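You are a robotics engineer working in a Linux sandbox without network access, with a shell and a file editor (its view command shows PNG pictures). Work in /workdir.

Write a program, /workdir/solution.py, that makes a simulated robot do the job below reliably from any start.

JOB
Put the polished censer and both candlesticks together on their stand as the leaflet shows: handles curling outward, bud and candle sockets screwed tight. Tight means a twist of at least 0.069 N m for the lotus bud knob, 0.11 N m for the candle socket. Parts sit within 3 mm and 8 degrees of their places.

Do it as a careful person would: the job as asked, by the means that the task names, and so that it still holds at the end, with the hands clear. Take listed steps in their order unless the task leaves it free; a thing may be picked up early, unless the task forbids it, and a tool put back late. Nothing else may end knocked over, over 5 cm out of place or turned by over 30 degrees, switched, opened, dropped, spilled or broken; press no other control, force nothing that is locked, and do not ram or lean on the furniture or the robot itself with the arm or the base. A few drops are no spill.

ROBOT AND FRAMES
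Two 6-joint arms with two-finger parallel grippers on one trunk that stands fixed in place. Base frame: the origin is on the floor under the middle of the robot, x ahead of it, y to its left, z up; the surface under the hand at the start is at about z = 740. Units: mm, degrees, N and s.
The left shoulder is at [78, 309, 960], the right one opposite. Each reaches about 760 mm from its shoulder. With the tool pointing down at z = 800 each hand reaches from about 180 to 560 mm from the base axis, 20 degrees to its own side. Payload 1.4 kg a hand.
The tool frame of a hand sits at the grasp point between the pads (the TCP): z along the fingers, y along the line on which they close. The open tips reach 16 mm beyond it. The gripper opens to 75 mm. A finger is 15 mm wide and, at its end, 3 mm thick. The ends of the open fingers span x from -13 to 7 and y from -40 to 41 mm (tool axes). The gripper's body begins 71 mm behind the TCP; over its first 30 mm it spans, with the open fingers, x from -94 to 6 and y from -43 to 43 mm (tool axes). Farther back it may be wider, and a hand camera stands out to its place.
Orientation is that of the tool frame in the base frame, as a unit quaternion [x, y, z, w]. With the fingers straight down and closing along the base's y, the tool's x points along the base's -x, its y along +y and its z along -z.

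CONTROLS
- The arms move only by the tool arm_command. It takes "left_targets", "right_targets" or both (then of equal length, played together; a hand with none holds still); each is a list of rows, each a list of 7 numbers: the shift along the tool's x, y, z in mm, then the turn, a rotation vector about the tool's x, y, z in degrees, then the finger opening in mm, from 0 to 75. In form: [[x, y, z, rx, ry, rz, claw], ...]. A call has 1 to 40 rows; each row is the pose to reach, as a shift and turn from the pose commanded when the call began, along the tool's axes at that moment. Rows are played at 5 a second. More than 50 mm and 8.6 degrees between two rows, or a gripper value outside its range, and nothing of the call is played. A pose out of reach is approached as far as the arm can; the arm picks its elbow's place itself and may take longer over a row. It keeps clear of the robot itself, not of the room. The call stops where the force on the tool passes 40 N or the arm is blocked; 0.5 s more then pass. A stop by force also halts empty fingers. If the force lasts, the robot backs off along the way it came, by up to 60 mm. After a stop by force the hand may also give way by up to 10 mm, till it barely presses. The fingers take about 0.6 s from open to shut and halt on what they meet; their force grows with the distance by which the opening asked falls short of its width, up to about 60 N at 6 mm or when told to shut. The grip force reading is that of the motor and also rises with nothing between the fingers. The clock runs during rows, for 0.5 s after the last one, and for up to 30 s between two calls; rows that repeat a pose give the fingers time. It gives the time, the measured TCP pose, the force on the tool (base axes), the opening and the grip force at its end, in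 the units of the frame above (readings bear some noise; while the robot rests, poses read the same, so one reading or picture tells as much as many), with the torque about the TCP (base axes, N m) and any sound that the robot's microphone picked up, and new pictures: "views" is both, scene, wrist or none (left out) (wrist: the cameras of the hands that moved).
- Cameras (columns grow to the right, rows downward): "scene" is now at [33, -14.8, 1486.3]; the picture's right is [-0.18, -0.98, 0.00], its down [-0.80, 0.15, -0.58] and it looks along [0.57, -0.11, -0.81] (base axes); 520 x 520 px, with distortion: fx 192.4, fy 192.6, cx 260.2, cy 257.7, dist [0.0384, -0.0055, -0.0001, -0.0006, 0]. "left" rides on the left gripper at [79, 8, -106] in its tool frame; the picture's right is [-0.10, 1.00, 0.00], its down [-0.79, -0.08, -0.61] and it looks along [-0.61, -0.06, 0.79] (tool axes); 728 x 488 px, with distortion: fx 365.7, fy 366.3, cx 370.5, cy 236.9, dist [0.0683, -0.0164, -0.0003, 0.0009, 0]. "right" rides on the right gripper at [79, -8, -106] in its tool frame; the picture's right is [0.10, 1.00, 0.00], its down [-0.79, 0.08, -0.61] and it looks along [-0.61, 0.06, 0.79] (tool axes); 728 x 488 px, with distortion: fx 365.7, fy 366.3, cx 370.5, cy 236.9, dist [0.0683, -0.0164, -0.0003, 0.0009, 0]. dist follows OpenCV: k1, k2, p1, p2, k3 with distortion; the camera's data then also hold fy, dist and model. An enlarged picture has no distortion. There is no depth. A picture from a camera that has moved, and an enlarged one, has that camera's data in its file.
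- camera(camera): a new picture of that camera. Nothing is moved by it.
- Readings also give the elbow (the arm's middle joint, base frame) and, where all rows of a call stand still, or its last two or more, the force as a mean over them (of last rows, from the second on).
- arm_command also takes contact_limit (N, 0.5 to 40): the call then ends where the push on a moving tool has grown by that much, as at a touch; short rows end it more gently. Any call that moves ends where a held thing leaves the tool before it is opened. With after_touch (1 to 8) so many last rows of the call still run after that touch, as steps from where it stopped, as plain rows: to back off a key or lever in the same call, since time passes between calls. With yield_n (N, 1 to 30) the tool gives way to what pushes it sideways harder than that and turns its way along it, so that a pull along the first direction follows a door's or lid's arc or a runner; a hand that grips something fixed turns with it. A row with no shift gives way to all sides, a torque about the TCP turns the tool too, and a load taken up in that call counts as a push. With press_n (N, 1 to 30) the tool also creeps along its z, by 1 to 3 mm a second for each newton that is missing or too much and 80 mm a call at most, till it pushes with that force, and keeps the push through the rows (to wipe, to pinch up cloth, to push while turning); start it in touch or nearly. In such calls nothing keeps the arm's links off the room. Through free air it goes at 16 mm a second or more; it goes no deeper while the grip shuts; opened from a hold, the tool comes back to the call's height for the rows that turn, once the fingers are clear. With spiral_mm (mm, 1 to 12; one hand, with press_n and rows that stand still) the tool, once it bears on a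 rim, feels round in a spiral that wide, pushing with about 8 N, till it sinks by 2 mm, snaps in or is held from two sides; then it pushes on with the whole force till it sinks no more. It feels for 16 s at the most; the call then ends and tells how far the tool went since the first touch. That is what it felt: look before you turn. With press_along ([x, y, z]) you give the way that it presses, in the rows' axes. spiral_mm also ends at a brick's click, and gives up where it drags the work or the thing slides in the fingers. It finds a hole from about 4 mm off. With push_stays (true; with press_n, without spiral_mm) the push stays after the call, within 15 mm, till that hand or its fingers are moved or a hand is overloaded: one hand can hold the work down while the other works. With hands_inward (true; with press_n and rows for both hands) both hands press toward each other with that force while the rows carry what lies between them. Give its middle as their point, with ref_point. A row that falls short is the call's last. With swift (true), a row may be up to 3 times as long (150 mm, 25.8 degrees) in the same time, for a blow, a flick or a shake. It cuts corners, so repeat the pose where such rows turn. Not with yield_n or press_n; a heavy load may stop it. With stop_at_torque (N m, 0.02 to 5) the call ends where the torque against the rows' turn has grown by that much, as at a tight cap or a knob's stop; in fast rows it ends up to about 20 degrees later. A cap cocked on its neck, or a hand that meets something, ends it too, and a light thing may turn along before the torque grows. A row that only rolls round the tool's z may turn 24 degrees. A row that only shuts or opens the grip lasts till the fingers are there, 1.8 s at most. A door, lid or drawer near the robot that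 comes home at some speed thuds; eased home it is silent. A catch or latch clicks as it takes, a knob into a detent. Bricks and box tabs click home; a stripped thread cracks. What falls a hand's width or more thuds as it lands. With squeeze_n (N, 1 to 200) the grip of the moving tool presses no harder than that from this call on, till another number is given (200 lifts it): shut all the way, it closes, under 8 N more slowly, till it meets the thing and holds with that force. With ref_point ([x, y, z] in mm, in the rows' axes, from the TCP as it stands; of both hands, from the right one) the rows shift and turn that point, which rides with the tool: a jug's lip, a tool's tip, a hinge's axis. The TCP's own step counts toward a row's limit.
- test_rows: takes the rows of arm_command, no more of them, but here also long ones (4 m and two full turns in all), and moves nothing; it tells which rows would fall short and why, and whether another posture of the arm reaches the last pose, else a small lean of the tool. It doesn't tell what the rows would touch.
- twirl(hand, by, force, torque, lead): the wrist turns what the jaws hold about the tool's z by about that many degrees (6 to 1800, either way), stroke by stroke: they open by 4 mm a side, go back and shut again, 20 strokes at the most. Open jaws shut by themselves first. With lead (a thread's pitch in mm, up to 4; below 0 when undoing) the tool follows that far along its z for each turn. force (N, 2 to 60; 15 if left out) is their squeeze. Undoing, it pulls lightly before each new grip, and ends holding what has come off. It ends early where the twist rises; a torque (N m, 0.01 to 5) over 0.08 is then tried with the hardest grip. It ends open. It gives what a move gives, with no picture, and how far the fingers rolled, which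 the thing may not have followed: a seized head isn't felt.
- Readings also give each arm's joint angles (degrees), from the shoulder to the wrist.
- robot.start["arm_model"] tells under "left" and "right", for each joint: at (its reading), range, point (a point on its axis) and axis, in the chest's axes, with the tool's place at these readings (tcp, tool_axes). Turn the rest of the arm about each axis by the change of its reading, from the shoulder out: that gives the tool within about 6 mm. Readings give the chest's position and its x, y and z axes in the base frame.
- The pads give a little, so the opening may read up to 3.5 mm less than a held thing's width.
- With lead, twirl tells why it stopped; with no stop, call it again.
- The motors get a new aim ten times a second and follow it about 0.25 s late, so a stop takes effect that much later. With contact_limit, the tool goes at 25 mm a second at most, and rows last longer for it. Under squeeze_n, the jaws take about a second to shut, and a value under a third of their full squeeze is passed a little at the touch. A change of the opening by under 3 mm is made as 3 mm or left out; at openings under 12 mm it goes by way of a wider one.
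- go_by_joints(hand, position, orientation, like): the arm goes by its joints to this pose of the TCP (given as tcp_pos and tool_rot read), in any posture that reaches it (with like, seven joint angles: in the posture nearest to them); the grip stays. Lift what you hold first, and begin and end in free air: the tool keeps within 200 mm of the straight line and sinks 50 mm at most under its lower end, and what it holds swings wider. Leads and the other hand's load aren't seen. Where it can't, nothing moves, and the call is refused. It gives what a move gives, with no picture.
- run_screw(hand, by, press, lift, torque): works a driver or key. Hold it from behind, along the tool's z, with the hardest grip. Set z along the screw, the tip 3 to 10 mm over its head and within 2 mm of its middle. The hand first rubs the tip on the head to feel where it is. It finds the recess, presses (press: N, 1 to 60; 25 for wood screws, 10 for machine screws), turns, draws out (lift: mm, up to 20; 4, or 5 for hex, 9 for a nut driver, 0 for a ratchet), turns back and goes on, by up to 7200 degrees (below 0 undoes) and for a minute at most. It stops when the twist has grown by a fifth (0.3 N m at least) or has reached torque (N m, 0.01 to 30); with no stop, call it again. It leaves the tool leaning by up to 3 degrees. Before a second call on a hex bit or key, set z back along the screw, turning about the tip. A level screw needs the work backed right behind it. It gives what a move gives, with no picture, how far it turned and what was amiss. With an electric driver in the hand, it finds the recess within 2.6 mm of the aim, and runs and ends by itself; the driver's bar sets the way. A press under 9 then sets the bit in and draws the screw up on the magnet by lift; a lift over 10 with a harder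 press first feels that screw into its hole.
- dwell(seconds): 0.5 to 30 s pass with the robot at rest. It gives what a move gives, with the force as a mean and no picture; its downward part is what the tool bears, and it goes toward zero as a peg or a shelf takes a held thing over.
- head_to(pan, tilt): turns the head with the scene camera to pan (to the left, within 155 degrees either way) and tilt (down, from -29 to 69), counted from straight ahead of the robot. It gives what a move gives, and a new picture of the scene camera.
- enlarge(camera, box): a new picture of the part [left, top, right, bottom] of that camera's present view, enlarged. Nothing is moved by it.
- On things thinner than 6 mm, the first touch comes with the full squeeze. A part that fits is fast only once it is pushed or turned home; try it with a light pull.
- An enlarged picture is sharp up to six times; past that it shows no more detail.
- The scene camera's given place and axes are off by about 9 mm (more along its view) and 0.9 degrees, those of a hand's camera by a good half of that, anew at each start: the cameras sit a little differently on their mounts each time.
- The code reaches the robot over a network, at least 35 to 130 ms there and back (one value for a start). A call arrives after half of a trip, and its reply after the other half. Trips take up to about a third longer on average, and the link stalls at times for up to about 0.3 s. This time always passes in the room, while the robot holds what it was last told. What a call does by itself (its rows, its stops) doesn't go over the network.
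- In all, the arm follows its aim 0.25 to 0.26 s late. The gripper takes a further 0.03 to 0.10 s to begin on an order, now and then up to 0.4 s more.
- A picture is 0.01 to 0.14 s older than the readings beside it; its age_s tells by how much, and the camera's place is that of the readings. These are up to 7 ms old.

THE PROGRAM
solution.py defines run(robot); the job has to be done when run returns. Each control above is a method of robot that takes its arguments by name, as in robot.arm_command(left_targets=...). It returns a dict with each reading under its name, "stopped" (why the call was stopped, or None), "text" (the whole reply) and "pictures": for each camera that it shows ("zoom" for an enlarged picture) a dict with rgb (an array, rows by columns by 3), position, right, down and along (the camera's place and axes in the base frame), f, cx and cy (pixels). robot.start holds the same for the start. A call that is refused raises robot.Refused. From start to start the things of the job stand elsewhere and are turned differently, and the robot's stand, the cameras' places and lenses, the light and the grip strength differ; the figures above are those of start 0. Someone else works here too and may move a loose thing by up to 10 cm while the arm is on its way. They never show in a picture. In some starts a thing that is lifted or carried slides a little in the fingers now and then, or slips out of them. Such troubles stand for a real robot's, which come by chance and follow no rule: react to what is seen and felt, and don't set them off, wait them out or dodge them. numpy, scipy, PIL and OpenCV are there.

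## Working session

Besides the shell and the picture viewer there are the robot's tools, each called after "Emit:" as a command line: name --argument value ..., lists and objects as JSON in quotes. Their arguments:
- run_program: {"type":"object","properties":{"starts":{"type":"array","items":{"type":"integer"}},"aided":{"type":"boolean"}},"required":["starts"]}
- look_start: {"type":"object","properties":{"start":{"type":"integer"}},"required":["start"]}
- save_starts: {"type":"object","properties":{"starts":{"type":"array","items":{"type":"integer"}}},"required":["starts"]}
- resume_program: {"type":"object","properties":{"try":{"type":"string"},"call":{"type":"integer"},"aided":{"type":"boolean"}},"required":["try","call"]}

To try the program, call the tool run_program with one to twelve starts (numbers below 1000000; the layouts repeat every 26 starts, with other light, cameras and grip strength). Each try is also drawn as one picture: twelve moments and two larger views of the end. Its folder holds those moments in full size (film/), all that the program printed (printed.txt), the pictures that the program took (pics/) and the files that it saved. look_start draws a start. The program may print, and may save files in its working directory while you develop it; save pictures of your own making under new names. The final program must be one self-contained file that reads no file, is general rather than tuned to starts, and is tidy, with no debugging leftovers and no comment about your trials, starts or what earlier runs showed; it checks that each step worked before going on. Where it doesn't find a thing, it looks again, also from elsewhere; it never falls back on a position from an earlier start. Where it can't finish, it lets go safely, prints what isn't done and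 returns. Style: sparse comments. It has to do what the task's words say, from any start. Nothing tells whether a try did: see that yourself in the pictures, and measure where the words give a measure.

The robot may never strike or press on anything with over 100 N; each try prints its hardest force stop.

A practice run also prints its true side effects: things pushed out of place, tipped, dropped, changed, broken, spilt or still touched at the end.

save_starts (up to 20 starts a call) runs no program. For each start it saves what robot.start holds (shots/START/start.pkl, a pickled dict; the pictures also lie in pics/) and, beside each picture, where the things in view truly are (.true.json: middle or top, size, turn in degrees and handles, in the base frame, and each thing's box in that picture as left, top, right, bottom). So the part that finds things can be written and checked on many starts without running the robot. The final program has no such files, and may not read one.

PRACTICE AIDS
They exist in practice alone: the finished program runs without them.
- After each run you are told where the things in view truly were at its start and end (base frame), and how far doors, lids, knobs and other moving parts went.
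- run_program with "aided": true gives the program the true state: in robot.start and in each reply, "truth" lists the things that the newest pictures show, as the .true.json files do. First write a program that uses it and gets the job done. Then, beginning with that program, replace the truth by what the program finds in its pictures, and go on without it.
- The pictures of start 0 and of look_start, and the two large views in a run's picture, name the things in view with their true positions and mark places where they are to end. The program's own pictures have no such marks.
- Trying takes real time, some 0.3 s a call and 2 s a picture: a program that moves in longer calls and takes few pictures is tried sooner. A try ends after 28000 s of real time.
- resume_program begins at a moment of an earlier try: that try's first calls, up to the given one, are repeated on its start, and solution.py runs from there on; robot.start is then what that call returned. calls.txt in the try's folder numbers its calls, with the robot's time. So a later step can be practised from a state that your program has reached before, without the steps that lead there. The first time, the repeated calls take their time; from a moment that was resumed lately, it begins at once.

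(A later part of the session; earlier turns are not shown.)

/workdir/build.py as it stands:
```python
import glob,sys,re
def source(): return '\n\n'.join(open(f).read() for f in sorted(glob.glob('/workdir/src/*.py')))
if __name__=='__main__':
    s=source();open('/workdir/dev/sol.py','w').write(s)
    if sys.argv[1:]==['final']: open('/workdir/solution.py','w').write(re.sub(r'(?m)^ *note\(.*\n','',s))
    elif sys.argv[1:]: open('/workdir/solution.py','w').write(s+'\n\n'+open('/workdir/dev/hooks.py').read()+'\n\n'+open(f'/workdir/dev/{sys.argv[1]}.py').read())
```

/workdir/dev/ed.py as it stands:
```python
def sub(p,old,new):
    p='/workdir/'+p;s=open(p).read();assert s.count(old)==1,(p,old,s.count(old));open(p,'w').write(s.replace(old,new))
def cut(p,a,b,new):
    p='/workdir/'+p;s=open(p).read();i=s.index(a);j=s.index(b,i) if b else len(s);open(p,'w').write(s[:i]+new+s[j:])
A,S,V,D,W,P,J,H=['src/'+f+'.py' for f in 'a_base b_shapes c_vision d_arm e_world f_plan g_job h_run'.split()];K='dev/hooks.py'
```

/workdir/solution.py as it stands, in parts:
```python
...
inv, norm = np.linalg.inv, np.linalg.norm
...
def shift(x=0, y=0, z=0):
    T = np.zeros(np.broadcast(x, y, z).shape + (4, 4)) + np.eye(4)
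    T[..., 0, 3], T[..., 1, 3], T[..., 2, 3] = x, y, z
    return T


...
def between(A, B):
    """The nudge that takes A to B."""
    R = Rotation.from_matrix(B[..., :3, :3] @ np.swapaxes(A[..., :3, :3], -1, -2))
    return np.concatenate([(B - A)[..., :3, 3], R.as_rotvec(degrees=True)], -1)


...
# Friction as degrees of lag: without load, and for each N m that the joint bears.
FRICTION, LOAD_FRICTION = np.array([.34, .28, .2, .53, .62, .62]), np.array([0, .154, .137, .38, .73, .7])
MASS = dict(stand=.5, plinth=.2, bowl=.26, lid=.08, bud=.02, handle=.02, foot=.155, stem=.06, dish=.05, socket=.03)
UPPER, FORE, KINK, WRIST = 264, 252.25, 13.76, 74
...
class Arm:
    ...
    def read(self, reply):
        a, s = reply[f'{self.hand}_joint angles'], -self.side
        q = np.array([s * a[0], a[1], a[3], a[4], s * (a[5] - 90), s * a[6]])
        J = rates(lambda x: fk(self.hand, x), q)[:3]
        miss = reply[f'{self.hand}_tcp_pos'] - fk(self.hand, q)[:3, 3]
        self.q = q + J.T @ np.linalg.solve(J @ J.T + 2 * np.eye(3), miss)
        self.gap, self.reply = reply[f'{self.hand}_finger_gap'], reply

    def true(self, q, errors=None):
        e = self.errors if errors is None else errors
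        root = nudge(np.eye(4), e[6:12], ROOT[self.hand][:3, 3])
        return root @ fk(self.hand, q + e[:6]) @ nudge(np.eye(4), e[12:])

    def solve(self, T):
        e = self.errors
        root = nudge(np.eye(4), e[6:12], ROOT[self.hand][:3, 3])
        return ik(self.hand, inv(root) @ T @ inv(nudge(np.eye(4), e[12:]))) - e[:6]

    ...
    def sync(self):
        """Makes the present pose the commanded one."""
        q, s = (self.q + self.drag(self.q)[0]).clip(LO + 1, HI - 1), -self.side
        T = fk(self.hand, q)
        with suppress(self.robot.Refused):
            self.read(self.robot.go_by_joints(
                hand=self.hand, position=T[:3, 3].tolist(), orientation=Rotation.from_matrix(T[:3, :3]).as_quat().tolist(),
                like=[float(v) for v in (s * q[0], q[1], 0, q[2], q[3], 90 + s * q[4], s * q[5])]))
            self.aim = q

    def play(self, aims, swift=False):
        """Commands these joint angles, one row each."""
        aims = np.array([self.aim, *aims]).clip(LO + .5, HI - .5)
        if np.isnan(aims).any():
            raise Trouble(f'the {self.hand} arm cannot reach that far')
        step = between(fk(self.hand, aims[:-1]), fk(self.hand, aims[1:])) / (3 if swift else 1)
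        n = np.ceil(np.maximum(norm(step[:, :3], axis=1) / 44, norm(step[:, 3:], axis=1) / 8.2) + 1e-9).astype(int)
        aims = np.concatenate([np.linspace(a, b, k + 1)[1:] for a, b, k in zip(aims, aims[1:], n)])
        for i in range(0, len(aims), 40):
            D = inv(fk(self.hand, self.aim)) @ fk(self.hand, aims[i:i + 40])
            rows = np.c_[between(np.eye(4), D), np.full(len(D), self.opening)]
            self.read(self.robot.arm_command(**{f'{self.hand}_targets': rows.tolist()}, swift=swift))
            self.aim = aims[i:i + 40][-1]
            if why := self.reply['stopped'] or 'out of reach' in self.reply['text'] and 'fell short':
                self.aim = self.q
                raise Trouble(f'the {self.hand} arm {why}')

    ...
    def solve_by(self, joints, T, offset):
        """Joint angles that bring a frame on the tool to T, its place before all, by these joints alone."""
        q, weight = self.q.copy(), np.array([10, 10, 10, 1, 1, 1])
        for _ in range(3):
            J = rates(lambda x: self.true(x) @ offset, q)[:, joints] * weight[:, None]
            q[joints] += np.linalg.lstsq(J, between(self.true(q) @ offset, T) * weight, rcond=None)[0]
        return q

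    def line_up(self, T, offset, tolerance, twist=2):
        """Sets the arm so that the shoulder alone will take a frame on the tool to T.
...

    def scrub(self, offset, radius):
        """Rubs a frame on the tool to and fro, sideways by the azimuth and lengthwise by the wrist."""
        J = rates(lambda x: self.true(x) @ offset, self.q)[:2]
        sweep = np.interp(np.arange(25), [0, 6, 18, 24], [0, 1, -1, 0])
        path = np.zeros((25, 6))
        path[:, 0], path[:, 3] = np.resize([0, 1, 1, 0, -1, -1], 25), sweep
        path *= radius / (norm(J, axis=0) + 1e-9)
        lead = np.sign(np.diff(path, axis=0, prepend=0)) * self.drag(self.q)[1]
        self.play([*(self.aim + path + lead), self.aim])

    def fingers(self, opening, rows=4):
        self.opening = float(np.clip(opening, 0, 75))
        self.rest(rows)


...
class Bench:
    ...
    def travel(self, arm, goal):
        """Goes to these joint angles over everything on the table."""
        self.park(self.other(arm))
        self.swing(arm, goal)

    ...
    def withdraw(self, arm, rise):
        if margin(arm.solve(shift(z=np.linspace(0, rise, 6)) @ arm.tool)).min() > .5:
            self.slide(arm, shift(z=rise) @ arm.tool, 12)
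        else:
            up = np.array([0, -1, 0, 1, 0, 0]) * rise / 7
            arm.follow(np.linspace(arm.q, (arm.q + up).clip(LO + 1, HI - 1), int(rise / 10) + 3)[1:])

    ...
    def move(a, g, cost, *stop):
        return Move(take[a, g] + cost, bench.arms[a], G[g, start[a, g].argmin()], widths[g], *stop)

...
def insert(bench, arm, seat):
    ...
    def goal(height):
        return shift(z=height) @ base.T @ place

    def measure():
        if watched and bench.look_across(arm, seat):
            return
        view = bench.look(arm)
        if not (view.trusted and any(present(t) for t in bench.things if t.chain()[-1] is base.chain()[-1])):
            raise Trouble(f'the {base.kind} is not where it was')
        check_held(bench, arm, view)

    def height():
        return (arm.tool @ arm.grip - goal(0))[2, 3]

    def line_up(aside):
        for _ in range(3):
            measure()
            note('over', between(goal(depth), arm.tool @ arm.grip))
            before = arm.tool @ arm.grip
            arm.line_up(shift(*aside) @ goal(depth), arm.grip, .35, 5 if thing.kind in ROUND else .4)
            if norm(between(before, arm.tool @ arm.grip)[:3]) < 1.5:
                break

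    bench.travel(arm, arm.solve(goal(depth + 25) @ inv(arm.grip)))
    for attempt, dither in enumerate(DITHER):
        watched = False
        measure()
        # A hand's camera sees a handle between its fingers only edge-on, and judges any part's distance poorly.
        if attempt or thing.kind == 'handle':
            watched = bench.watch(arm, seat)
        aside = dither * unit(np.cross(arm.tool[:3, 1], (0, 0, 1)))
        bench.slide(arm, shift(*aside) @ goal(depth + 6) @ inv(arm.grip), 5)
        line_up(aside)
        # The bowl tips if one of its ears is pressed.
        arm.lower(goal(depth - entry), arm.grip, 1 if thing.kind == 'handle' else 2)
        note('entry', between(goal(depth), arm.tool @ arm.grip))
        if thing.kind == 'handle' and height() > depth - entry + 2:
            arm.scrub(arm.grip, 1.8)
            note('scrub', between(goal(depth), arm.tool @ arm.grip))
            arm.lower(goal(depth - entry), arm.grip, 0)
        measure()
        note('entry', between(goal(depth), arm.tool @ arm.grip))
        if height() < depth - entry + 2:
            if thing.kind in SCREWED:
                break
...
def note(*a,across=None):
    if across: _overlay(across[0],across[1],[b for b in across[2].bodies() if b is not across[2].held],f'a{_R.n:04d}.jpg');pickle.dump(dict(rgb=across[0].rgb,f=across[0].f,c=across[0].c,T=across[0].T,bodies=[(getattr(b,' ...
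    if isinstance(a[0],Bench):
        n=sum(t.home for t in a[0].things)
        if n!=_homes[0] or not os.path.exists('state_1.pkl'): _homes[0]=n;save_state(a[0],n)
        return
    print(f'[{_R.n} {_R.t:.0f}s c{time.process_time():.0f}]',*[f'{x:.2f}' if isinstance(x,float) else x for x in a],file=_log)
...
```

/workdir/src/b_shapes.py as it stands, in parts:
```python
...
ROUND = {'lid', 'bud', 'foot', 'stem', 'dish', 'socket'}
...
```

```bash
cd /workdir && cp -r src /tmp/src_ctx11 && python - <<'E'
import sys;sys.path.insert(0,'dev')
from ed import *
sub(D,"np.array([.34, .28, .2, .53, .62, .62])","np.array([.55, .28, .2, .53, .7, .62])")
sub(D,"        self.gap, self.reply = reply[f'{self.hand}_finger_gap'], reply\n","""        self.gap, self.reply = reply[f'{self.hand}_finger_gap'], reply

    def moved(self, reply, aims):
        \"\"\"Reads the reply to a move. The azimuth's motor follows small commands through its gear's play; the arm does not.\"\"\"
        azimuth = self.q[0]
        self.read(reply)
        if abs(aims[:, 0] - azimuth).max() > .45:
            azimuth = self.q[0] - .9 * BACKLASH * np.tanh(4 * (aims[-1, 0] - self.q[0]))
        self.q[0], self.aim = np.clip(azimuth, self.q[0] - BACKLASH, self.q[0] + BACKLASH), aims[-1]
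""")
sub(D,"MASS = dict(","BACKLASH = .19\nMASS = dict(")
sub(D,"""            self.read(self.robot.go_by_joints(""","""            self.moved(self.robot.go_by_joints(""")
sub(D,"""s * q[5])]))
            self.aim = q
""","""s * q[5])]), q[None])
""")
sub(D,"""            self.read(self.robot.arm_command(**{f'{self.hand}_targets': rows.tolist()}, swift=swift))
            self.aim = aims[i:i + 40][-1]
""","""            self.moved(self.robot.arm_command(**{f'{self.hand}_targets': rows.tolist()}, swift=swift), aims[i:i + 40])
""")
cut(D,"    def scrub(self","    def fingers(self","")
cut(J,"        if thing.kind == 'handle' and height() > depth - entry + 2:","        measure()\n        note('entry'","")
cut(J,"    def line_up(aside):","    bench.travel(arm, arm.solve(goal(depth + 25)","""    def line_up(aside):
        for _ in range(5):
            measure()
            note('over', between(goal(depth), arm.tool @ arm.grip), arm.solve_by([1], shift(*aside) @ goal(depth), arm.grip), at=(arm, shift(*aside) @ goal(depth)))
            before, azimuth = arm.tool @ arm.grip, arm.q[0]
            arm.line_up(shift(*aside) @ goal(depth), arm.grip, .35, 5 if thing.kind in ROUND else .4)
            if norm(between(before, arm.tool @ arm.grip)[:3]) < (1 if watched else 1.5) and abs(arm.q[0] - azimuth) < .06:
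                break

""")
sub(J,", arm.solve_by([1], shift(*aside) @ goal(depth), arm.grip), at=(arm, shift(*aside) @ goal(depth)))",", 'left', between(shift(*aside) @ goal(depth), arm.true(arm.solve_by([1], shift(*aside) @ goal(depth), arm.grip)) @ arm.grip)[:3])")
E
cat > dev/x9.py <<'E'
_insert=insert
def insert(bench,arm,seat):
    _insert(bench,arm,seat)
    t=arm.held
    if t.kind=='handle' and seat.base.kind=='bowl':
        for _ in range(2):
            note('AGAIN');t.base=None;t.home=False
            bench.withdraw(arm,30);_insert(bench,arm,seat)
E
grep -n "def sit" -A8 src/b_shapes.py; OPENBLAS_NUM_THREADS=1 python build.py x9 && python -c "import ast;ast.parse(open('solution.py').read())"; cat dev/x1.py
```

```text
186:    def sit(self, base, place):
187-        self.T, self.base, self.place = base.T @ place, base, place
188-        self.home = self.kind not in SCREWED and any(
189-            base.kind == STEPS[self.kind][0] and abs(T @ symmetries(self.kind) - place).max((1, 2)).min() < .01
190-            for T in STEPS[self.kind][1])
191-
192-
193-def symmetries(kind):
194-    return rz(np.arange(0, 360, 15 if kind in ROUND else 360 if kind == 'handle' else 180))
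```

Emit:
run_program --starts '[11,2,5,13]' --aided true

```text
start 11: the program ran to its end; ended at 1704 s after 1036 calls; force stops 0; side effects: none; picture: runs/047_start11/film.png
truly, at the start (base frame, mm): altar stand middle [424.0, -4.0, 752.0], turned -90.0 degrees; censer plinth middle [298.0, 46.0, 751.0], turned -74.0 degrees; censer bowl middle [661.0, -346.0, 774.0], turned 177.0 degrees; censer lid middle [296.0, -101.0, 758.0], turned 25.0 degrees; censer handle middle [521.0, 380.0, 779.0], turned -35.0 degrees; candlestick foot middle [308.0, 172.0, 794.0], turned 26.0 degrees; candlestick stem middle [561.0, 117.0, 767.0], turned -23.0 degrees; wax dish middle [499.0, 228.0, 746.0], turned 24.0 degrees; censer handle middle [490.0, 334.0, 779.0], turned -35.0 degrees; candlestick foot middle [587.0, -69.0, 794.0], turned 146.0 degrees; candlestick stem middle [396.0, -374.0, 767.0], turned 135.0 degrees; wax dish middle [515.0, -352.0, 746.0], turned 144.0 degrees; lotus bud knob middle [522.0, 0.0, 750.0], turned 161.0 degrees; candle socket middle [647.0, 295.0, 751.0], turned -127.0 degrees; candle socket middle [426.0, -218.0, 751.0], turned -37.0 degrees; handle block middle [497.0, 362.0, 751.0], turned -125.0 degrees
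truly, at the end (base frame, mm): altar stand middle [405.0, 31.0, 752.0], turned -107.0 degrees; censer plinth middle [405.0, 31.0, 769.0], turned -107.0 degrees; censer bowl middle [404.0, 31.0, 807.0], turned -107.0 degrees; censer lid middle [403.0, 32.0, 854.0], turned -172.0 degrees; censer handle middle [420.0, 82.0, 843.0], turned 71.0 degrees; candlestick foot middle [370.0, -79.0, 812.0], turned 77.0 degrees; candlestick stem middle [439.0, 141.0, 819.0], turned 62.0 degrees; wax dish middle [439.0, 141.0, 853.0], turned 48.0 degrees; censer handle middle [388.0, -19.0, 843.0], turned -107.0 degrees; candlestick foot middle [439.0, 142.0, 812.0], turned -129.0 degrees; candlestick stem middle [370.0, -79.0, 819.0], turned -101.0 degrees; wax dish middle [370.0, -78.0, 853.0], turned -109.0 degrees; lotus bud knob middle [403.0, 32.0, 879.0], turned 119.0 degrees; candle socket middle [439.0, 142.0, 872.0], turned 111.0 degrees; candle socket middle [370.0, -79.0, 872.0], turned 62.0 degrees; handle block middle [497.0, 362.0, 751.0], turned -125.0 degrees
The set is assembled.

start 2: the program ran to its end; ended at 2835 s after 1935 calls; force stops 0; side effects: none; picture: runs/047_start2/film.png
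truly, at the start (base frame, mm): altar stand middle [455.0, 53.0, 752.0], turned -92.0 degrees; censer plinth middle [634.0, 31.0, 751.0], turned 29.0 degrees; censer bowl middle [425.0, -389.0, 774.0], turned 23.0 degrees; censer lid middle [412.0, 294.0, 758.0], turned -147.0 degrees; censer handle middle [590.0, 456.0, 779.0], turned 5.0 degrees; candlestick foot middle [352.0, 121.0, 794.0], turned -12.0 degrees; candlestick stem middle [669.0, 198.0, 767.0], turned -11.0 degrees; wax dish middle [437.0, 519.0, 746.0], turned 70.0 degrees; censer handle middle [595.0, 400.0, 779.0], turned 5.0 degrees; candlestick foot middle [544.0, -200.0, 794.0], turned 70.0 degrees; candlestick stem middle [386.0, -206.0, 767.0], turned 11.0 degrees; wax dish middle [571.0, -74.0, 746.0], turned -116.0 degrees; lotus bud knob middle [353.0, -70.0, 750.0], turned 134.0 degrees; candle socket middle [584.0, 282.0, 751.0], turned 116.0 degrees; candle socket middle [670.0, -216.0, 751.0], turned -102.0 degrees; handle block middle [583.0, 427.0, 751.0], turned -85.0 degrees
truly, at the end (base frame, mm): altar stand middle [422.0, 70.0, 752.0], turned -108.0 degrees; censer plinth middle [421.0, 70.0, 769.0], turned 72.0 degrees; censer bowl middle [421.0, 70.0, 807.0], turned 74.0 degrees; censer lid middle [421.0, 70.0, 854.0], turned -61.0 degrees; censer handle middle [406.0, 19.0, 843.0], turned -106.0 degrees; candlestick foot middle [371.0, 365.0, 794.0], turned 34.0 degrees; candlestick stem middle [669.0, 198.0, 767.0], turned -11.0 degrees; wax dish middle [437.0, 519.0, 746.0], turned 70.0 degrees; censer handle middle [442.0, 109.0, 843.0], turned -15.0 degrees; candlestick foot middle [544.0, -200.0, 794.0], turned 70.0 degrees; candlestick stem middle [386.0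, -206.0, 767.0], turned 11.0 degrees; wax dish middle [571.0, -74.0, 746.0], turned -116.0 degrees; lotus bud knob middle [421.0, 70.0, 879.0], turned -62.0 degrees; candle socket middle [584.0, 282.0, 751.0], turned 116.0 degrees; candle socket middle [670.0, -216.0, 751.0], turned -102.0 degrees
the bud is not where it was
the stand is not where it was
the lid is not where it was
the handle has left the fingers
the handle has left the fingers
the handle has left the fingers
the handle has left the fingers
the handle has left the fingers
the handle has left the fingers
the handle has left the fingers
the handle has left the fingers
no handle is within reach
no handle is within reach
no handle is within reach
the left arm stopped in row 3 (left hand): the held thing left the tool; the commanded pose is now the measured one
the handle has left the fingers
no handle is within reach
no handle is within reach
no handle is within reach
no handle is within reach
no handle is within reach
no handle is within reach
no handle is within reach
Not in place: handle, foot, stem, dish, socket

start 5: the program ran to its end; ended at 2125 s after 1230 calls; force stops 0; side effects: none; picture: runs/047_start5/film.png
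truly, at the start (base frame, mm): altar stand middle [611.0, -115.0, 752.0], turned 85.0 degrees; censer plinth middle [455.0, -136.0, 751.0], turned -114.0 degrees; censer bowl middle [604.0, -413.0, 774.0], turned -154.0 degrees; censer lid middle [371.0, -14.0, 758.0], turned 136.0 degrees; censer handle middle [596.0, 317.0, 779.0], turned -10.0 degrees; candlestick foot middle [376.0, 110.0, 794.0], turned 91.0 degrees; candlestick stem middle [531.0, 179.0, 767.0], turned 45.0 degrees; wax dish middle [413.0, 274.0, 746.0], turned -4.0 degrees; censer handle middle [586.0, 262.0, 779.0], turned -10.0 degrees; candlestick foot middle [339.0, -204.0, 794.0], turned -109.0 degrees; candlestick stem middle [703.0, -309.0, 767.0], turned -149.0 degrees; wax dish middle [390.0, -423.0, 746.0], turned 76.0 degrees; lotus bud knob middle [460.0, 37.0, 750.0], turned 178.0 degrees; candle socket middle [571.0, 124.0, 751.0], turned 171.0 degrees; candle socket middle [549.0, -521.0, 751.0], turned -30.0 degrees; handle block middle [581.0, 292.0, 751.0], turned -100.0 degrees
truly, at the end (base frame, mm): altar stand middle [356.0, 170.0, 752.0], turned 85.0 degrees; censer plinth middle [356.0, 169.0, 769.0], turned -95.0 degrees; censer bowl middle [355.0, 170.0, 807.0], turned -95.0 degrees; censer lid middle [355.0, 171.0, 854.0], turned -59.0 degrees; censer handle middle [360.0, 223.0, 843.0], turned 85.0 degrees; candlestick foot middle [345.0, 55.0, 812.0], turned 122.0 degrees; candlestick stem middle [346.0, 55.0, 819.0], turned 106.0 degrees; wax dish middle [346.0, 55.0, 853.0], turned 28.0 degrees; censer handle middle [351.0, 117.0, 843.0], turned -94.0 degrees; candlestick foot middle [365.0, 285.0, 812.0], turned 2.0 degrees; candlestick stem middle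 [365.0, 286.0, 819.0], turned -22.0 degrees; wax dish middle [365.0, 285.0, 853.0], turned -111.0 degrees; lotus bud knob middle [355.0, 171.0, 879.0], turned 123.0 degrees; candle socket middle [365.0, 285.0, 872.0], turned 31.0 degrees; candle socket middle [345.0, 55.0, 872.0], turned 46.0 degrees
the handle has left the fingers
The set is assembled.

start 13: the program ran to its end; ended at 1879 s after 1064 calls; force stops 0; side effects: none; picture: runs/047_start13/film.png
truly, at the start (base frame, mm): altar stand middle [527.0, -19.0, 752.0], turned 68.0 degrees; censer plinth middle [323.0, -32.0, 751.0], turned -105.0 degrees; censer bowl middle [573.0, -477.0, 774.0], turned -171.0 degrees; censer lid middle [276.0, -143.0, 758.0], turned 121.0 degrees; censer handle middle [594.0, 276.0, 779.0], turned -24.0 degrees; candlestick foot middle [287.0, 261.0, 794.0], turned 1.0 degrees; candlestick stem middle [677.0, 272.0, 767.0], turned -76.0 degrees; wax dish middle [450.0, 215.0, 746.0], turned 132.0 degrees; censer handle middle [571.0, 225.0, 779.0], turned -24.0 degrees; candlestick foot middle [365.0, -276.0, 794.0], turned 139.0 degrees; candlestick stem middle [496.0, -342.0, 767.0], turned -168.0 degrees; wax dish middle [592.0, -294.0, 746.0], turned -99.0 degrees; lotus bud knob middle [412.0, -389.0, 750.0], turned 100.0 degrees; candle socket middle [365.0, 106.0, 751.0], turned -49.0 degrees; candle socket middle [456.0, -490.0, 751.0], turned 78.0 degrees; handle block middle [573.0, 254.0, 751.0], turned -114.0 degrees
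truly, at the end (base frame, mm): altar stand middle [436.0, 168.0, 752.0], turned 96.0 degrees; censer plinth middle [437.0, 168.0, 769.0], turned -84.0 degrees; censer bowl middle [436.0, 168.0, 807.0], turned -85.0 degrees; censer lid middle [436.0, 169.0, 854.0], turned -36.0 degrees; censer handle middle [432.0, 222.0, 843.0], turned 95.0 degrees; candlestick foot middle [448.0, 55.0, 812.0], turned 52.0 degrees; candlestick stem middle [424.0, 284.0, 819.0], turned -28.0 degrees; wax dish middle [448.0, 54.0, 853.0], turned 169.0 degrees; censer handle middle [441.0, 115.0, 843.0], turned -84.0 degrees; candlestick foot middle [424.0, 284.0, 812.0], turned -98.0 degrees; candlestick stem middle [448.0, 54.0, 819.0], turned -71.0 degrees; wax dish middle [424.0, 284.0, 853.0], turned 15.0 degrees; lotus bud knob middle [436.0, 169.0, 879.0], turned -130.0 degrees; candle socket middle [448.0, 55.0, 872.0], turned 48.0 degrees; candle socket middle [424.0, 284.0, 872.0], turned -44.0 degrees
the foot is not where it was
the foot is not where it was
The set is assembled.
```

```bash
cd /workdir; cat dev/lg.sh; for s in 11 5 13; do echo == $s; grep -E "over|entry|seated|AGAIN|bring handle|TROUBLE|DONE handle" runs/047_start$s/log.txt | awk '/bring handle/{p=1} p{print} /DONE handle/{p=0}' | cut -c1-150 | grep -vE "^.*over" ; done
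```

```text
#!/bin/bash
# usage: lg.sh run from to pattern
awk -v a=$2 -v b=$3 '{n=substr($1,2)+0} n>=a&&n<=b' /workdir/runs/$1/log.txt | grep -E "$4" | sed 's/s c[0-9]*\]/]/; s/err(tool axes)//; s/np.float64//g; s/\.0,/,/g; s/  */ /g' | cut -c1-${5:-150}
== 11
[344 585s c88] bring handle left 1.18 [501.07 325.88 778.4 ] False
[386 651s c92] entry [-0.43  0.22 -6.24  0.97  1.69 -0.21]
[387 651s c92] entry [-0.05  0.73 -5.62  0.8   1.61 -0.24]
[390 655s c92] seated [0.52 0.26 0.47 0.19 0.04 0.02]
[390 655s c92] AGAIN
[421 702s c96] entry [-0.76  0.77 -6.59  0.79  0.84  0.34]
[422 702s c96] entry [-0.48  0.68 -6.56  0.5   0.91  0.39]
[425 706s c96] seated [-0.13  0.5   0.33  0.39  0.03  0.02]
[425 706s c96] AGAIN
[458 754s c99] entry [-0.91  1.07 -5.77  0.25  0.73  0.42]
[459 754s c99] entry [ 0.05  0.68 -5.86 -0.07  0.32  0.16]
[462 758s c99] seated [-0.24  0.3   0.51  0.18  0.   -0.06]
[466 763s c99] DONE handle 0.63 0.91 [([521.0, 380.0, 779.0], -35.0, 0), ([387.0, -20.0, 843.0], -109.0, 0)]
[466 763s c100] bring handle left 1.94 [533.47 371.16 778.4 ] False
[505 825s c104] entry [-1.12  0.76 -6.29  1.07  0.86 -0.02]
[506 825s c104] entry [-1.02  0.58 -6.28  0.91  0.94 -0.12]
[509 829s c104] seated [-0.41  0.98  0.43  0.15  0.2   0.09]
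[509 829s c104] AGAIN
[536 869s c107] entry [-0.7   0.95 -6.76  0.32  1.08  0.06]
[537 869s c107] entry [-0.05 -0.05 -7.53  0.75  0.74 -0.1 ]
[540 873s c107] seated [ 0.8  -0.24 -0.11 -0.06  0.16  0.12]
[540 873s c107] AGAIN
[566 912s c110] entry [-1.31  1.02 -7.12  1.    1.28  0.15]
[567 912s c111] entry [-0.75  1.11 -7.19  1.34  1.17  0.28]
[570 917s c111] seated [ 0.15  0.47  0.48  0.12  0.04 -0.19]
[574 921s c111] DONE handle 0.55 0.81 [([420.0, 82.0, 843.0], 71.0, 0), ([388.0, -19.0, 843.0], -107.0, 0)]
== 5
[393 737s c122] bring handle left 1.17 [609.07 250.71 778.4 ] False
[429 791s c125] entry [-0.93  0.64 -5.65  0.44  1.32 -0.04]
[430 791s c126] entry [-0.59  0.79 -5.45  0.91  1.27 -0.1 ]
[433 795s c126] seated [-0.63  0.34 -0.46 -0.    0.07 -0.02]
[433 795s c126] AGAIN
[455 831s c128] entry [-1.05  0.15 -5.33  0.78  0.99 -0.49]
[456 831s c129] entry [-0.68  0.65 -4.77  1.01  0.94 -0.58]
[459 836s c129] seated [-0.63  0.81 -0.38  0.05  0.1   0.13]
[459 836s c129] AGAIN
[495 890s c131] entry [-0.98  0.47 -6.3   0.57  1.67 -0.15]
[496 890s c132] entry [-0.63  0.76 -5.83  0.52  1.75 -0.01]
[499 895s c132] seated [-0.14  0.67 -0.29  0.43  0.22  0.12]
[503 900s c132] DONE handle 0.54 0.79 [([595.0, 317.0, 779.0], -10.0, 0), ([350.0, 117.0, 843.0], -96.0, 0)]
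[503 900s c132] bring handle left 2.53 [622.13 304.74 778.4 ] False
[517 927s c133] TROUBLE the handle has left the fingers [([610.0, 313.0, 791.0], -11.0, 54), ([350.0, 117.0, 843.0], -96.0, 0)]
[562 994s c147] bring handle left 55.11 [518.75  43.79 743.2 ] True
[581 1024s c149] bring handle left 37.38 [446.73 508.5  743.2 ] True
[622 1082s c152] entry [-2.71  0.95 -7.82 -0.02  1.13  0.55]
[623 1082s c152] entry [-2.14  0.19 -7.3  -0.57  1.31  0.59]
[626 1086s c152] seated [-1.52  1.4  -0.08  0.83  0.67  0.03]
[630 1091s c152] DONE handle 0.65 0.80 [([575.0, 321.0, 779.0], 169.0, 0), ([350.0, 117.0, 843.0], -96.0, 0)]
[630 1091s c152] bring handle left 2.61 [599.72 312.46 778.4 ] False
[665 1147s c156] entry [-1.25  0.56 -5.69  0.25  1.55  0.26]
[666 1147s c156] entry [-0.71  0.08 -4.92  0.35  1.62  0.11]
[669 1152s c156] seated [-0.27  1.02 -0.55  0.29  0.34  0.11]
[669 1152s c156] AGAIN
[694 1190s c159] entry [-1.59  0.42 -6.84  0.17  1.72  0.04]
[695 1190s c160] entry [-0.23  0.29 -6.15 -0.29  1.69  0.08]
[698 1194s c160] seated [ 0.12  0.35  0.18  0.27  0.17 -0.05]
[698 1194s c160] AGAIN
[726 1234s c164] entry [-0.76  0.4  -5.42  0.36  1.73 -0.06]
[727 1234s c164] entry [-0.26  0.56 -5.05 -0.16  1.67 -0.1 ]
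[730 1239s c164] seated [-0.08  0.18  0.23  0.51  0.3   0.15]
[734 1244s c165] DONE handle 0.50 -0.01 [([360.0, 223.0, 843.0], 85.0, 0), ([351.0, 117.0, 843.0], -94.0, 0)]
== 13
[361 678s c100] bring handle left 1.01 [571.75 217.98 778.4 ] False
[394 727s c104] entry [-1.08  0.35 -8.3   0.69  1.41  0.17]
[395 727s c104] entry [-0.07  0.66 -7.65  0.53  1.26  0.07]
[398 732s c104] seated [-0.07  0.38 -0.23  0.14  0.04  0.03]
[398 732s c104] AGAIN
[418 767s c107] entry [-0.79  0.11 -5.56  0.36  0.66 -0.04]
[419 767s c107] entry [-0.27  0.27 -5.05  0.43  0.66 -0.17]
[422 772s c107] seated [-0.28 -0.12  0.19  0.07  0.2   0.01]
[422 772s c107] AGAIN
[443 808s c110] entry [-1.    0.45 -5.57  0.85  0.96  0.06]
[444 808s c110] entry [-0.22  0.39 -5.47  0.04  0.9  -0.01]
[447 812s c110] seated [ 0.07 -0.14  0.25  0.16  0.32  0.28]
[451 817s c110] DONE handle 0.61 0.74 [([594.0, 276.0, 779.0], -24.0, 0), ([440.0, 115.0, 843.0], -85.0, 0)]
[451 817s c111] bring handle left 2.68 [595.62 268.38 778.4 ] False
[483 873s c114] entry [-0.94  0.23 -5.71 -0.13  0.94  0.01]
[484 873s c114] entry [-0.34 -0.   -5.39 -0.04  0.95  0.01]
[487 878s c114] seated [-0.31 -0.06  0.07  0.15  0.27 -0.29]
[487 878s c114] AGAIN
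[509 912s c117] entry [-1.39 -0.59 -4.85  0.12  1.13  0.05]
[510 912s c117] entry [-1.1  -0.53 -4.24 -0.3   1.13  0.04]
[513 916s c117] seated [-0.4  -0.31  0.6  -0.09 -0.07 -0.02]
[513 916s c117] AGAIN
[533 947s c119] entry [-1.91 -0.41 -6.99  0.39  1.43 -0.11]
[534 947s c120] entry [-0.99 -0.68 -6.2  -0.03  1.4  -0.18]
[537 952s c120] seated [-0.03 -0.17  0.56  0.23  0.13 -0.32]
[541 957s c120] DONE handle 0.59 0.72 [([432.0, 222.0, 843.0], 95.0, 0), ([441.0, 115.0, 843.0], -84.0, 0)]
```

```bash
cd /workdir && dev/lg.sh 047_start2 0 900 "bring|TROUBLE|DONE|AGAIN|entry|seated|TEXT|survey|picked|set down" 190 | head -120
```

```text
[15 12] survey gone [] new ['leaf', 'bloc', 'stan', 'hand', 'hand', 'stem', 'sock', 'plin', 'dish', 'sock', 'foot', 'bowl', 'dish', 'lid', 'stem', 'foot', 'bud'] missing []
[43 61] bring foot left 6.00 [367.77 115.19 794.25] True
[55 104] picked foot [-0.36 0.22 0. 0.04 0.46 -0.07] 5.00 6
[64 119] set down [-2.2 -0.39 0.32 -0.15 0.9 0.14] 0 3 6.01 [390. 360. 740.]
[67 124] bring bud right 14.30 [368.1 -78.76 750.7 ] True
[72 150] TROUBLE the bud is not where it was [([634, 31, 751.0], 29, 0)]
[85 161] survey gone [('bud', (0.14), (0.27))] new ['bud'] missing []
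[85 161] bring bud right 14.47 [367.95 -78.4 750.7 ] True
[94 192] picked bud [-0.42 0.96 1.51 -0.14 -0.14 -0.07] 19.70 21.00
[101 203] set down [-3.97 -3.92 -1.76 -0.68 1.23 -0.07] 0 0 11.30 [ 360. -180. 740.]
[104 208] bring stand left 8.34 [469.06 45.41 752.5 ] True
[117 242] picked stand [ 0.76 -0.17 0.93 -0.33 0.31 -0.1 ] 51.10 52
[126 252] set down [-3.45 1.37 0.04 0.3 0.82 -0.02] 0 0 0.01 [440. 60. 740.]
[140 263] survey gone [('bud', (0.14), (0.31))] new ['bud'] missing []
[140 263] bring plinth right 5.34 [650.7 22.74 751. ] False
[149 282] picked plinth [-0.65 -0.51 -1.27 -0.26 0.52 -0.22] 50.90 48
[154 288] TROUBLE the stand is not where it was [([421, 67, 800.0], 72, 0)]
[164 301] set down [-1.67 -0.1 -0.9 -0.14 0.26 0.06] 0 0 2.69 [570. 60. 740.]
[178 314] survey gone [] new [] missing []
[178 314] bring plinth left 1.83 [568.36 58.3 751. ] False
[188 333] picked plinth [ 1.81 0.28 -0.49 -0.05 -0.03 0.12] 65.50 66
[210 360] entry [ 0.17 0.15 -3.52 0.1 0.23 -0.24]
[211 360] entry [-0.14 -0.37 -3.1 -0.29 -0.61 -0.21]
[214 365] seated [ 0.63 -0.49 -1.54 -0.12 -0.26 -0.06]
[218 369] DONE plinth 0.75 0.76 [([422, 70, 769.0], 72, 0)]
[218 369] bring bowl right 0.27 [ 439.92 -397.27 774.4 ] False
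[233 392] picked bowl [-0.3 0.45 1.85 0.1 0.65 -0.02] 53.00 54
[247 413] entry [-0.76 -0.47 -3.54 -0.43 0.54 0.04]
[248 413] entry [ 0.03 -0.76 -3.31 -0.56 0.36 0.1 ]
[251 418] seated [ 0.92 0.6 -1.81 0.26 -0.29 -0.17]
[255 422] DONE bowl 0.59 0.53 [([421, 70, 807.0], 73, 0)]
[255 422] bring lid left 0.01 [428.28 287.44 758.3 ] False
[260 436] TROUBLE the lid is not where it was [([484, 272, 758.0], -146, 0)]
[273 444] survey gone [] new [] missing []
[273 444] bring lid left 0.36 [500.7 265.44 758.3 ] False
[284 462] picked lid [-0.05 -0.28 1.26 0.05 0.17 0.18] 54.00 56
[293 475] entry [-1.12 0.79 -3.97 0.54 1.03 -0.03]
[294 475] entry [-1.11 0.64 -3.94 0.62 1.04 -0.02]
[297 480] seated [ 1.09 -0.71 -0.54 -0.03 0.02 0.06]
[301 484] DONE lid 0.60 0.40 [([422, 69, 854.0], 138, 0)]
[301 484] bring bud left 0.73 [ 354.07 -177.88 755.8 ] False
[311 499] picked bud [0.72 0.26 0.45 0. 0.21 0.09] 19.70 21.00
[324 515] entry [-0.73 0.3 -4.4 0.56 1.18 0.14]
[325 515] entry [-0. -0.05 -4.05 0.64 1.28 0.21]
[405 712] DONE bud 0.40 0.61 [([422, 70, 879.0], -67, 0)]
[405 712] bring handle left 2.20 [612.79 394.93 778.4 ] False
[415 729] picked handle [ 0.46 -0.85 0.61 0.09 -0.19 -1.36] 5.50 6
[445 772] entry [-0.45 0.5 -1.22 0.47 0.49 0.09]
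[446 772] entry [-0.1 0.21 -0.75 0.35 0.49 0.18]
[463 795] entry [-0.68 0.73 -4.97 0.76 1.2 0.04]
[464 795] entry [-0.11 1.14 -4.28 1. 0.88 -0.01]
[467 800] seated [-0.09 0.75 0.31 0.32 0.14 0.06]
[467 800] AGAIN
[473 811] TROUBLE the handle has left the fingers [([590, 455, 779.0], 5, 0), ([402, 20, 877.0], -107, 0)]
[498 840] survey gone [] new ['hand'] missing []
[498 840] bring handle left 3.61 [607.39 448.97 778.4 ] False
[508 857] picked handle [-0.21 0.07 1.03 -0.55 0. -0.28] 5.50 6
[533 892] entry [-0.16 0.25 -1.13 0.34 0.46 -0.2 ]
[534 892] entry [-0.31 0.04 -0.61 0.26 0.45 -0.17]
[565 929] entry [-0.76 0.84 -5.37 1.21 1.36 -0.02]
[566 929] entry [-0.58 0.02 -6.21 -0.21 1.51 -0.1 ]
[569 934] seated [-0.41 -0.19 -1.2 0.05 0.26 0.1 ]
[569 934] AGAIN
[575 946] TROUBLE the handle has left the fingers [([402, 20, 879.0], -107, 2), ([514, 393, 743.0], 130, 90)]
[600 974] survey gone [] new ['hand'] missing []
[600 974] bring handle left 17.47 [511.07 418.02 746.9 ] True
[609 989] picked handle [-0.28 1.09 0.06 -0.11 -0.22 0.64] 5.00 6
[616 1000] set down [-3.22 0.83 -0.74 0.05 0.9 0.06] 0 0 17.08 [434.83 273.72 745.64]
[619 1004] bring handle left 11.65 [446.7 300.93 746.9 ] True
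[632 1020] picked handle [ 1.02 -0.25 0.27 -0.16 -0.46 -0.27] 5.30 6
[655 1057] entry [-1.86 -0.46 -5.96 -0.34 0.68 -0. ]
[656 1057] entry [-1.32 -0.19 -4.92 -0.31 0.08 0.06]
[659 1061] seated [-0.16 -0.09 0.91 -0.15 -0.03 0.13]
[663 1066] DONE handle 0.72 0.97 [([594, 399, 779.0], 5, 0), ([514, 393, 743.0], 130, 90)]
[663 1066] bring handle left 3.50 [612.78 392.32 778.4 ] False
[674 1088] picked handle [-0.32 -0.32 -0.42 -0.14 0.08 -0.96] 5.50 6
[692 1116] entry [-0.23 -0.22 -0.84 0.05 0.68 -0.01]
[693 1116] entry [-0.29 -0.01 -0.45 0.08 0.67 0.04]
[711 1140] entry [-0.08 0.1 -5.51 0.51 0.5 -0.18]
[712 1140] entry [ 0.21 0.71 -4.46 0.61 0.38 -0.33]
[715 1145] seated [ 0.01 0.31 0.59 0.27 0.18 -0.08]
[715 1145] AGAIN
[721 1156] TROUBLE the handle has left the fingers [([403, 19, 878.0], -107, 0), ([514, 393, 743.0], 130, 90)]
[746 1185] survey gone [] new ['hand'] missing []
[746 1185] bring handle left 19.05 [532.73 312.93 746.9 ] True
[756 1203] picked handle [-1.02 -0.03 -1.42 -0.2 0.35 -0.08] 5.30 6
[765 1214] set down [-4. 0.48 -0.53 -0.08 0.67 0.14] 0 0 18.40 [453.72 284.83 745.64]
[768 1218] bring handle left 11.77 [475.79 300.31 746.9 ] True
[779 1231] picked handle [ 0. 0.11 -1.2 0.07 0.13 0.11] 5.30 6
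[807 1276] entry [-1.8 -0.54 -5.81 -0.25 0.98 -0.08]
[808 1276] entry [-1.62 -0.27 -5.17 -0.23 0.96 -0.04]
[811 1280] seated [-0.6 -0.22 0.45 -0.08 0.1 -0.06]
[815 1285] DONE handle 0.69 0.97 [([594, 399, 779.0], 5, 0), ([514, 393, 743.0], 130, 90)]
[815 1285] bring handle left 4.37 [611.66 392.23 778.4 ] False
[827 1308] picked handle [ 0.73 0.12 0.61 0.14 -0.27 -0.98] 5.50 6
[853 1345] entry [-0.38 -0.15 -1.07 -0.33 0.57 -0.01]
[854 1345] entry [-0.17 -0.13 -0.5 -0.42 0.53 0.1 ]
[874 1367] entry [ 0.61 -0.82 1.48 -0.08 0.5 -0.26]
[875 1367] entry [ 1.12 -0.45 1.99 -0.92 0.82 -0.37]
[878 1370] TROUBLE the handle has left the fingers [([403, 18, 872.0], -107, 2), ([514, 393, 743.0], 130, 90)]
```

```bash
cd /workdir && dev/lg.sh 047_start2 405 500 "." 200 | head -70; ls runs/047_start2/*.jpg | sed 's/.*\///' | tr '\n' ' ' | cut -c1-1800
```

```text
[405 712] look left True d [ 0.5 0.6 -0.6 0.3 -0.2 0.2] stan0.82/0.8 dish0.74/0.7 foot0.69/1.0 bowl0.61/0.6 bud0.40/0.6 lid0.79/0.4
[405 712] DONE bud 0.40 0.61 [([422, 70, 879.0], -67, 0)]
[405 712] STATE 5
[405 712] bring handle left 2.20 [612.79 394.93 778.4 ] False
[408 720] look left True d [ 0.2 0.2 -1.2 0.1 -0.2 -0.1] bloc0.87/1.0 hand0.62/1.0 hand0.68/0.8 stem0.80/1.0 sock0.77/1.0
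[410 723] look left True d [ 0.1 0. 0.4 0.1 -0.2 0. ] bloc0.75/1.0 hand0.69/1.0 hand0.65/0.6 stem0.79/0.9 sock0.75/0.9
[414 728] look left True d [ 0.1 -0.2 0.1 -0.1 -0.1 -0. ] bloc0.76/1.0 hand0.69/1.0 hand0.65/0.6 stem0.77/0.9 sock0.76/1.0
[415 729] picked handle [ 0.46 -0.85 0.61 0.09 -0.19 -1.36] 5.50 6
[417 731] look left True d [-0.5 0.3 -1. 0. 0.1 -0.1] bloc0.73/1.0 hand0.69/0.8 stem0.77/0.9 sock0.79/1.0
[417 731] fits 128.08 0.78 [-0.3 -0.3 -0.5 0.3 -0.2 -0.2] 137.85 0.81 [ 0. -0.3 -1.2 0.3 0.2 -0.2]
[417 731] held handle gap 5.5 [ 0.7 -0.2 0.7] tilt 0 0
[420 740] look left True d [ 0.6 0.2 1.1 0.5 -0. 0.2] stan0.84/0.9 dish0.77/0.7 foot0.71/0.9 stem0.71/1.0 bud0.48/0.3 lid0.90/1.0
[420 740] fits 123.06 0.76 [-0.5 -0.2 -0.1 0.3 -0.3 0.1] 122.94 0.76 [-0.4 -0.3 -0.3 0.5 -0.2 0.2]
[420 740] held handle gap 5.5 [-1.5 -0.6 1.3] tilt 0 1
[420 740] viewpoint right 2149 36.55 48.42 355.21 [ 39. -9. 110. 65. -4. 90.] [0.93 0.41 1.14]
[423 746] look right True d [ 0.9 -0.2 1.3 0. -0.4 -0. ] stan0.81/0.8 hand0.69/1.0 plin0.55/0.5 foot0.71/0.9 bowl0.66/0.2 stem0.71/0.8 lid0.55/0.4
[424 746] across 0.16 0.61 0.70 451 [-0.7 -0.1 -0.5] [ 1.5 -0.8 1.3] d [-0.6 0.9 3.2 0.1 -0.4 -0.2]
[424 746] viewpoint right 2253 31.49 40.53 391.14 [ 59. -23. 117. 55. 20. 92.] [0.99 0.37 0.92]
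[427 750] look right True d [-0.4 -0.1 -0.3 0.1 0.2 0. ] stan0.78/1.0 hand0.69/1.0 plin0.46/0.6 dish0.73/0.7 foot0.70/1.0 bowl0.59/0.3 stem0.70/0.9 lid0.55/0.5
[428 750] across 0.18 0.62 0.67 505 [-0.8 -0.8 -0.9] [ 0.6 -0.9 1.6] d [-0.6 0.5 2.7 0.1 -0.4 -0. ]
[430 753] look left True d [-0.2 -0.3 0.3 0. 0.1 -0.1] stan0.84/0.9 dish0.74/0.6 foot0.71/0.9 bowl0.50/0.2 stem0.79/0.8 bud0.50/0.4 lid0.79/0.6
[430 753] fits 17.63 0.69 [-0.2 -0. -0.3 0. 0.1 -0. ] 18.21 0.70 [-0.2 0. -0.5 -0. 0. 0. ]
[430 753] held handle gap 5.5 [-1.2 -0.6 1.2] tilt 1 0
[430 753] over [ 0.5 1.36 4.5 0.51 -0.18 0.08] left [-0.48 2.13 0.54]
[443 769] look left True d [ 0.1 -0.1 -0. -0. 0. -0. ] stan0.85/0.8 dish0.75/0.6 foot0.73/0.9 bowl0.53/0.1 stem0.76/0.8 bud0.52/0.4 lid0.78/0.6
[443 769] fits 17.19 0.68 [-0.3 0. -0.3 -0. 0.1 0. ] 17.40 0.68 [-0.2 0. -0.4 -0. 0. 0. ]
[443 769] held handle gap 5.5 [-0.8 -0.3 1.1] tilt 0 0
[443 769] over [ 0.99 -0.57 4.31 0.04 -0.12 0.09] left [-0.06 0.25 0.06]
[445 772] entry [-0.45 0.5 -1.22 0.47 0.49 0.09]
[446 772] look left True d [ 0.1 -0.1 0.5 -0.1 -0. -0. ] stan0.83/0.8 dish0.74/0.6 foot0.72/0.9 bowl0.52/0.2 stem0.80/0.9 bud0.49/0.5 lid0.81/0.5
[446 772] fits 9.15 0.57 [-0.2 -0. -0.3 0. 0. -0. ] 9.65 0.59 [-0.2 -0. -0.4 0. 0. -0. ]
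[446 772] held handle gap 5.5 [-1.1 0. 1.3] tilt 1 0
[446 772] entry [-0.1 0.21 -0.75 0.35 0.49 0.18]
[449 775] look left True d [-0.1 0.3 -0.7 0.1 0.1 0. ] stan0.85/0.8 dish0.77/0.6 foot0.70/0.9 stem0.69/1.0 bud0.56/0.4 lid0.83/0.8
[449 775] fits 56.82 0.71 [-0.3 -0.4 -0.3 0.4 0.1 -0.1] 58.01 0.71 [-0.2 -0.5 -0.5 0.6 0. -0.2]
[449 775] held handle gap 5.5 [-0.9 -0.2 1.1] tilt 1 0
[449 775] viewpoint right 2114 29.69 44.66 462.19 [ 65. -25. 105. 51. 13. 78.] [0.95 0.38 1.01]
[452 778] look right True d [ 0.2 -0.4 -0. -0. -0.1 -0.2] bloc0.71/0.9 stan0.87/1.0 hand0.69/1.0 plin0.56/0.8 dish0.73/0.7 foot0.75/0.9 bowl0.57/0.4 lid0.51/0.3
[453 778] across 0.21 0.60 0.74 340 [-0.5 -0.8 -1.4] [ 0.7 -0.7 1.8] d [-0.5 0.6 2.4 0.1 -0.8 -0.1]
[453 778] viewpoint right 2085 -89.63 38.21 325.18 [ 40. -16. 129. 42. -7. -83.] [0.25 0.32 0.35]
[456 787] look right True d [-0.3 -0.6 -0.8 -0.1 -0.3 -0.1] bloc0.48/0.4 stan0.74/0.4 hand0.69/1.0 plin0.62/0.7 sock0.57/0.9 bowl0.54/0.3 dish0.56/0.8 lid0.51/0.5
[457 787] across 0.30 0.54 0.64 547 [-0.9 -0.8 -0.7] [ 2.6 0.5 -0.4] d [-0.9 1.6 -1.4 -0.1 0.7 -0.1]
[459 789] across 0.32 0.57 0.69 496 [-0.6 -0.6 -0.6] [ 2.5 0.4 -0.4] d [ 0.3 -0.1 -0.3 -0.3 -0.4 0. ]
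[459 789] over [ 0.59 -0.86 6.41 -0.04 0.29 0.1 ] left [-0.89 0.33 0.29]
[463 795] entry [-0.68 0.73 -4.97 0.76 1.2 0.04]
[464 795] across 0.37 0.54 0.63 423 [-0.4 -0.4 -0.5] [ 2.2 0.3 -0.4] d [-0.6 0.4 0.7 0.2 0.3 -0. ]
[464 795] entry [-0.11 1.14 -4.28 1. 0.88 -0.01]
[467 800] seated [-0.09 0.75 0.31 0.32 0.14 0.06]
[467 800] AGAIN
[473 811] look left True d [-0.3 -0.3 0.1 -0. 0. -0.1] stan0.83/0.9 dish0.78/0.6 foot0.73/0.9 stem0.72/1.0 bud0.57/0.3 lid0.85/0.9
[473 811] fits -55.34 0.10 [ 0. 0. 0.2 0.1 -0. -0. ] -41.93 0.05 [ 9.1 -0. 25.1 0.1 -0.1 -0. ]
[473 811] held handle gap 5.5 [-0.1 1.8 -0.1] tilt 1 0
[473 811] TROUBLE the handle has left the fingers [([590, 455, 779.0], 5, 0), ([402, 20, 877.0], -107, 0)]
[478 816] look left True d [ 0.1 0.2 -0.2 0. -0. 0. ] stan0.88/0.9 dish0.77/0.6 foot0.70/0.9 stem0.76/1.0 bud0.59/0.0 lid0.86/0.9
[478 816] fits -47.92 0.16 [-0.1 -0.1 0.2 0. -0.3 -0.1] -47.99 0.16 [-0.1 -0.1 0.3 0. -0.2 -0.1]
[478 816] held handle gap 5.5 [-0.3 2. -0.4] tilt 1 0
[481 825] look left True d [ 0.6 -0.5 -0.5 0.2 -0.2 -0.2] bloc0.89/1.0 hand0.68/0.8 stem0.80/0.9 sock0.79/1.0
[481 825] fits -54.76 0.14 [ 0.1 0.1 0.2 0.1 -0.1 0.1] -52.70 0.14 [-0.1 0. 0.8 0.2 0. 0.2]
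[481 825] held handle gap 5.5 [ 1.1 2.9 -1.2] tilt 1 2
[484 830] look left True d [ 0.3 -0.7 0.5 -0. -0.1 0. ] bloc0.64/0.6 sock0.74/0.8 dish0.73/0.7 foot0.87/0.6
[484 830] fits -53.33 0.14 [ 0.1 0.1 0.2 -0.1 -0.2 0.1] -55.12 0.14 [-0.1 0.1 0.7 -0.1 -0. 0.2]
[484 830] held handle gap 5.5 [ 0.7 2.1 -1.3] tilt 0 1
[498 840] inspect plinth 828 0.54 0.58 0.61 [-0.1 0.1 -1.3 -0.5 -0.4 -0.7]
[498 840] inspect bowl 812 0.40 0.37 0.62 [ 0. -0. 0. 0.2 -0.2 -2.2]
[498 840] inspect bud 126 0.60 0.36 0.62 [ 0. -0. 0.3 0.1 -0.1 0. ]
[498 840] inspect lid 349 0.61 0.42 0.65 [ 0. 0. 0.2 -0.1 0.5 -0. ]
[498 840] survey gone [] new ['hand'] missing []
[498 840] bring handle left 3.61 [607.39 448.97 778.4 ] False
a0424.jpg a0428.jpg a0453.jpg a0457.jpg a0459.jpg a0464.jpg a0517.jpg a0521.jpg a0541.jpg a0545.jpg a0547.jpg a0550.jpg a0555.jpg a0561.jpg a0564.jpg a0566.jpg a0641.jpg a0645.jpg a0647.jpg a0651.jpg a0656.jpg a0683.jpg a0687.jpg a0700.jpg a0704.jpg a0706.jpg a0710.jpg a0712.jpg a0789.jpg a0793.jpg a0795.jpg a0798.jpg a0804.jpg a0808.jpg a0836.jpg a0840.jpg a0861.jpg a0865.jpg a0867.jpg a0871.jpg a0875.jpg a0892.jpg a0896.jpg a0898.jpg a0907.jpg a0914.jpg a0952.jpg a0956.jpg a0980.jpg a0984.jpg a1001.jpg a1005.jpg a1007.jpg a1010.jpg a1012.jpg a1088.jpg a1092.jpg a1094.jpg a1097.jpg a1109.jpg a1140.jpg a1144.jpg a1146.jpg a1150.jpg a1155.jpg a1166.jpg a1218.jpg a1222.jpg a1224.jpg a1228.jpg a1230.jpg a1257.jpg a1261.jpg a1263.jpg a1271.jpg a1273.jpg a1287.jpg a1291.jpg a1293.jpg a1298.jpg a1302.jpg a1323.jpg a1327.jpg a1329.jpg a1333.jpg a1335.jpg a1374.jpg a1378.jpg a1380.jpg a1385.jpg a1394.jpg a1407.jpg a1411.jpg a1413.jpg a1418.jpg a1427.jpg a1448.jpg a1452.jpg a1454.jpg a1459.jpg a1462.jpg a1475.jpg a1479.jpg a1481.jpg a1486.jpg a1489.jpg a1502.jpg a1506.jpg a1508.jpg a1512.jpg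 a1518.jpg a1629.jpg a1633.jpg a1635.jpg a1645.jpg a1651.jpg a1662.jpg a1757.jpg a1761.jpg a1763.jpg a1770.jpg a1773.jpg a1786.jpg a1790.jpg a1792.jpg a1799.jpg a1810.jpg a1823.jpg a1827.jpg a1829.jpg a1843.jpg a1847.jpg o0019.jpg o0022.jpg o0025.jpg o0028.jpg o0034.jpg o0037.jpg o0040.jpg o0043.jpg o0048.jpg o0050.jpg o0054.jpg o0057.jpg o0060.jpg o0072.jpg o0088.jpg o0090.jpg o0093.jpg o0096.jpg o0099.jpg o0109.jpg o0111.jpg o0116.jpg o0119.jpg o0122.jpg o0143.jpg o0145.jpg o0148.jpg o0151.jpg o0154.jpg o0159.jpg o0162.jpg o0181.jpg o0183.jpg o0187.jpg o0190.jpg o0193.jpg o0195.jpg o0199.jpg o0211.jpg o0218.jpg o0223.jpg o0225.jpg o0232.jpg o0235.jpg o0238.jpg o0240.jpg o0248.jpg o0255.jpg 
```

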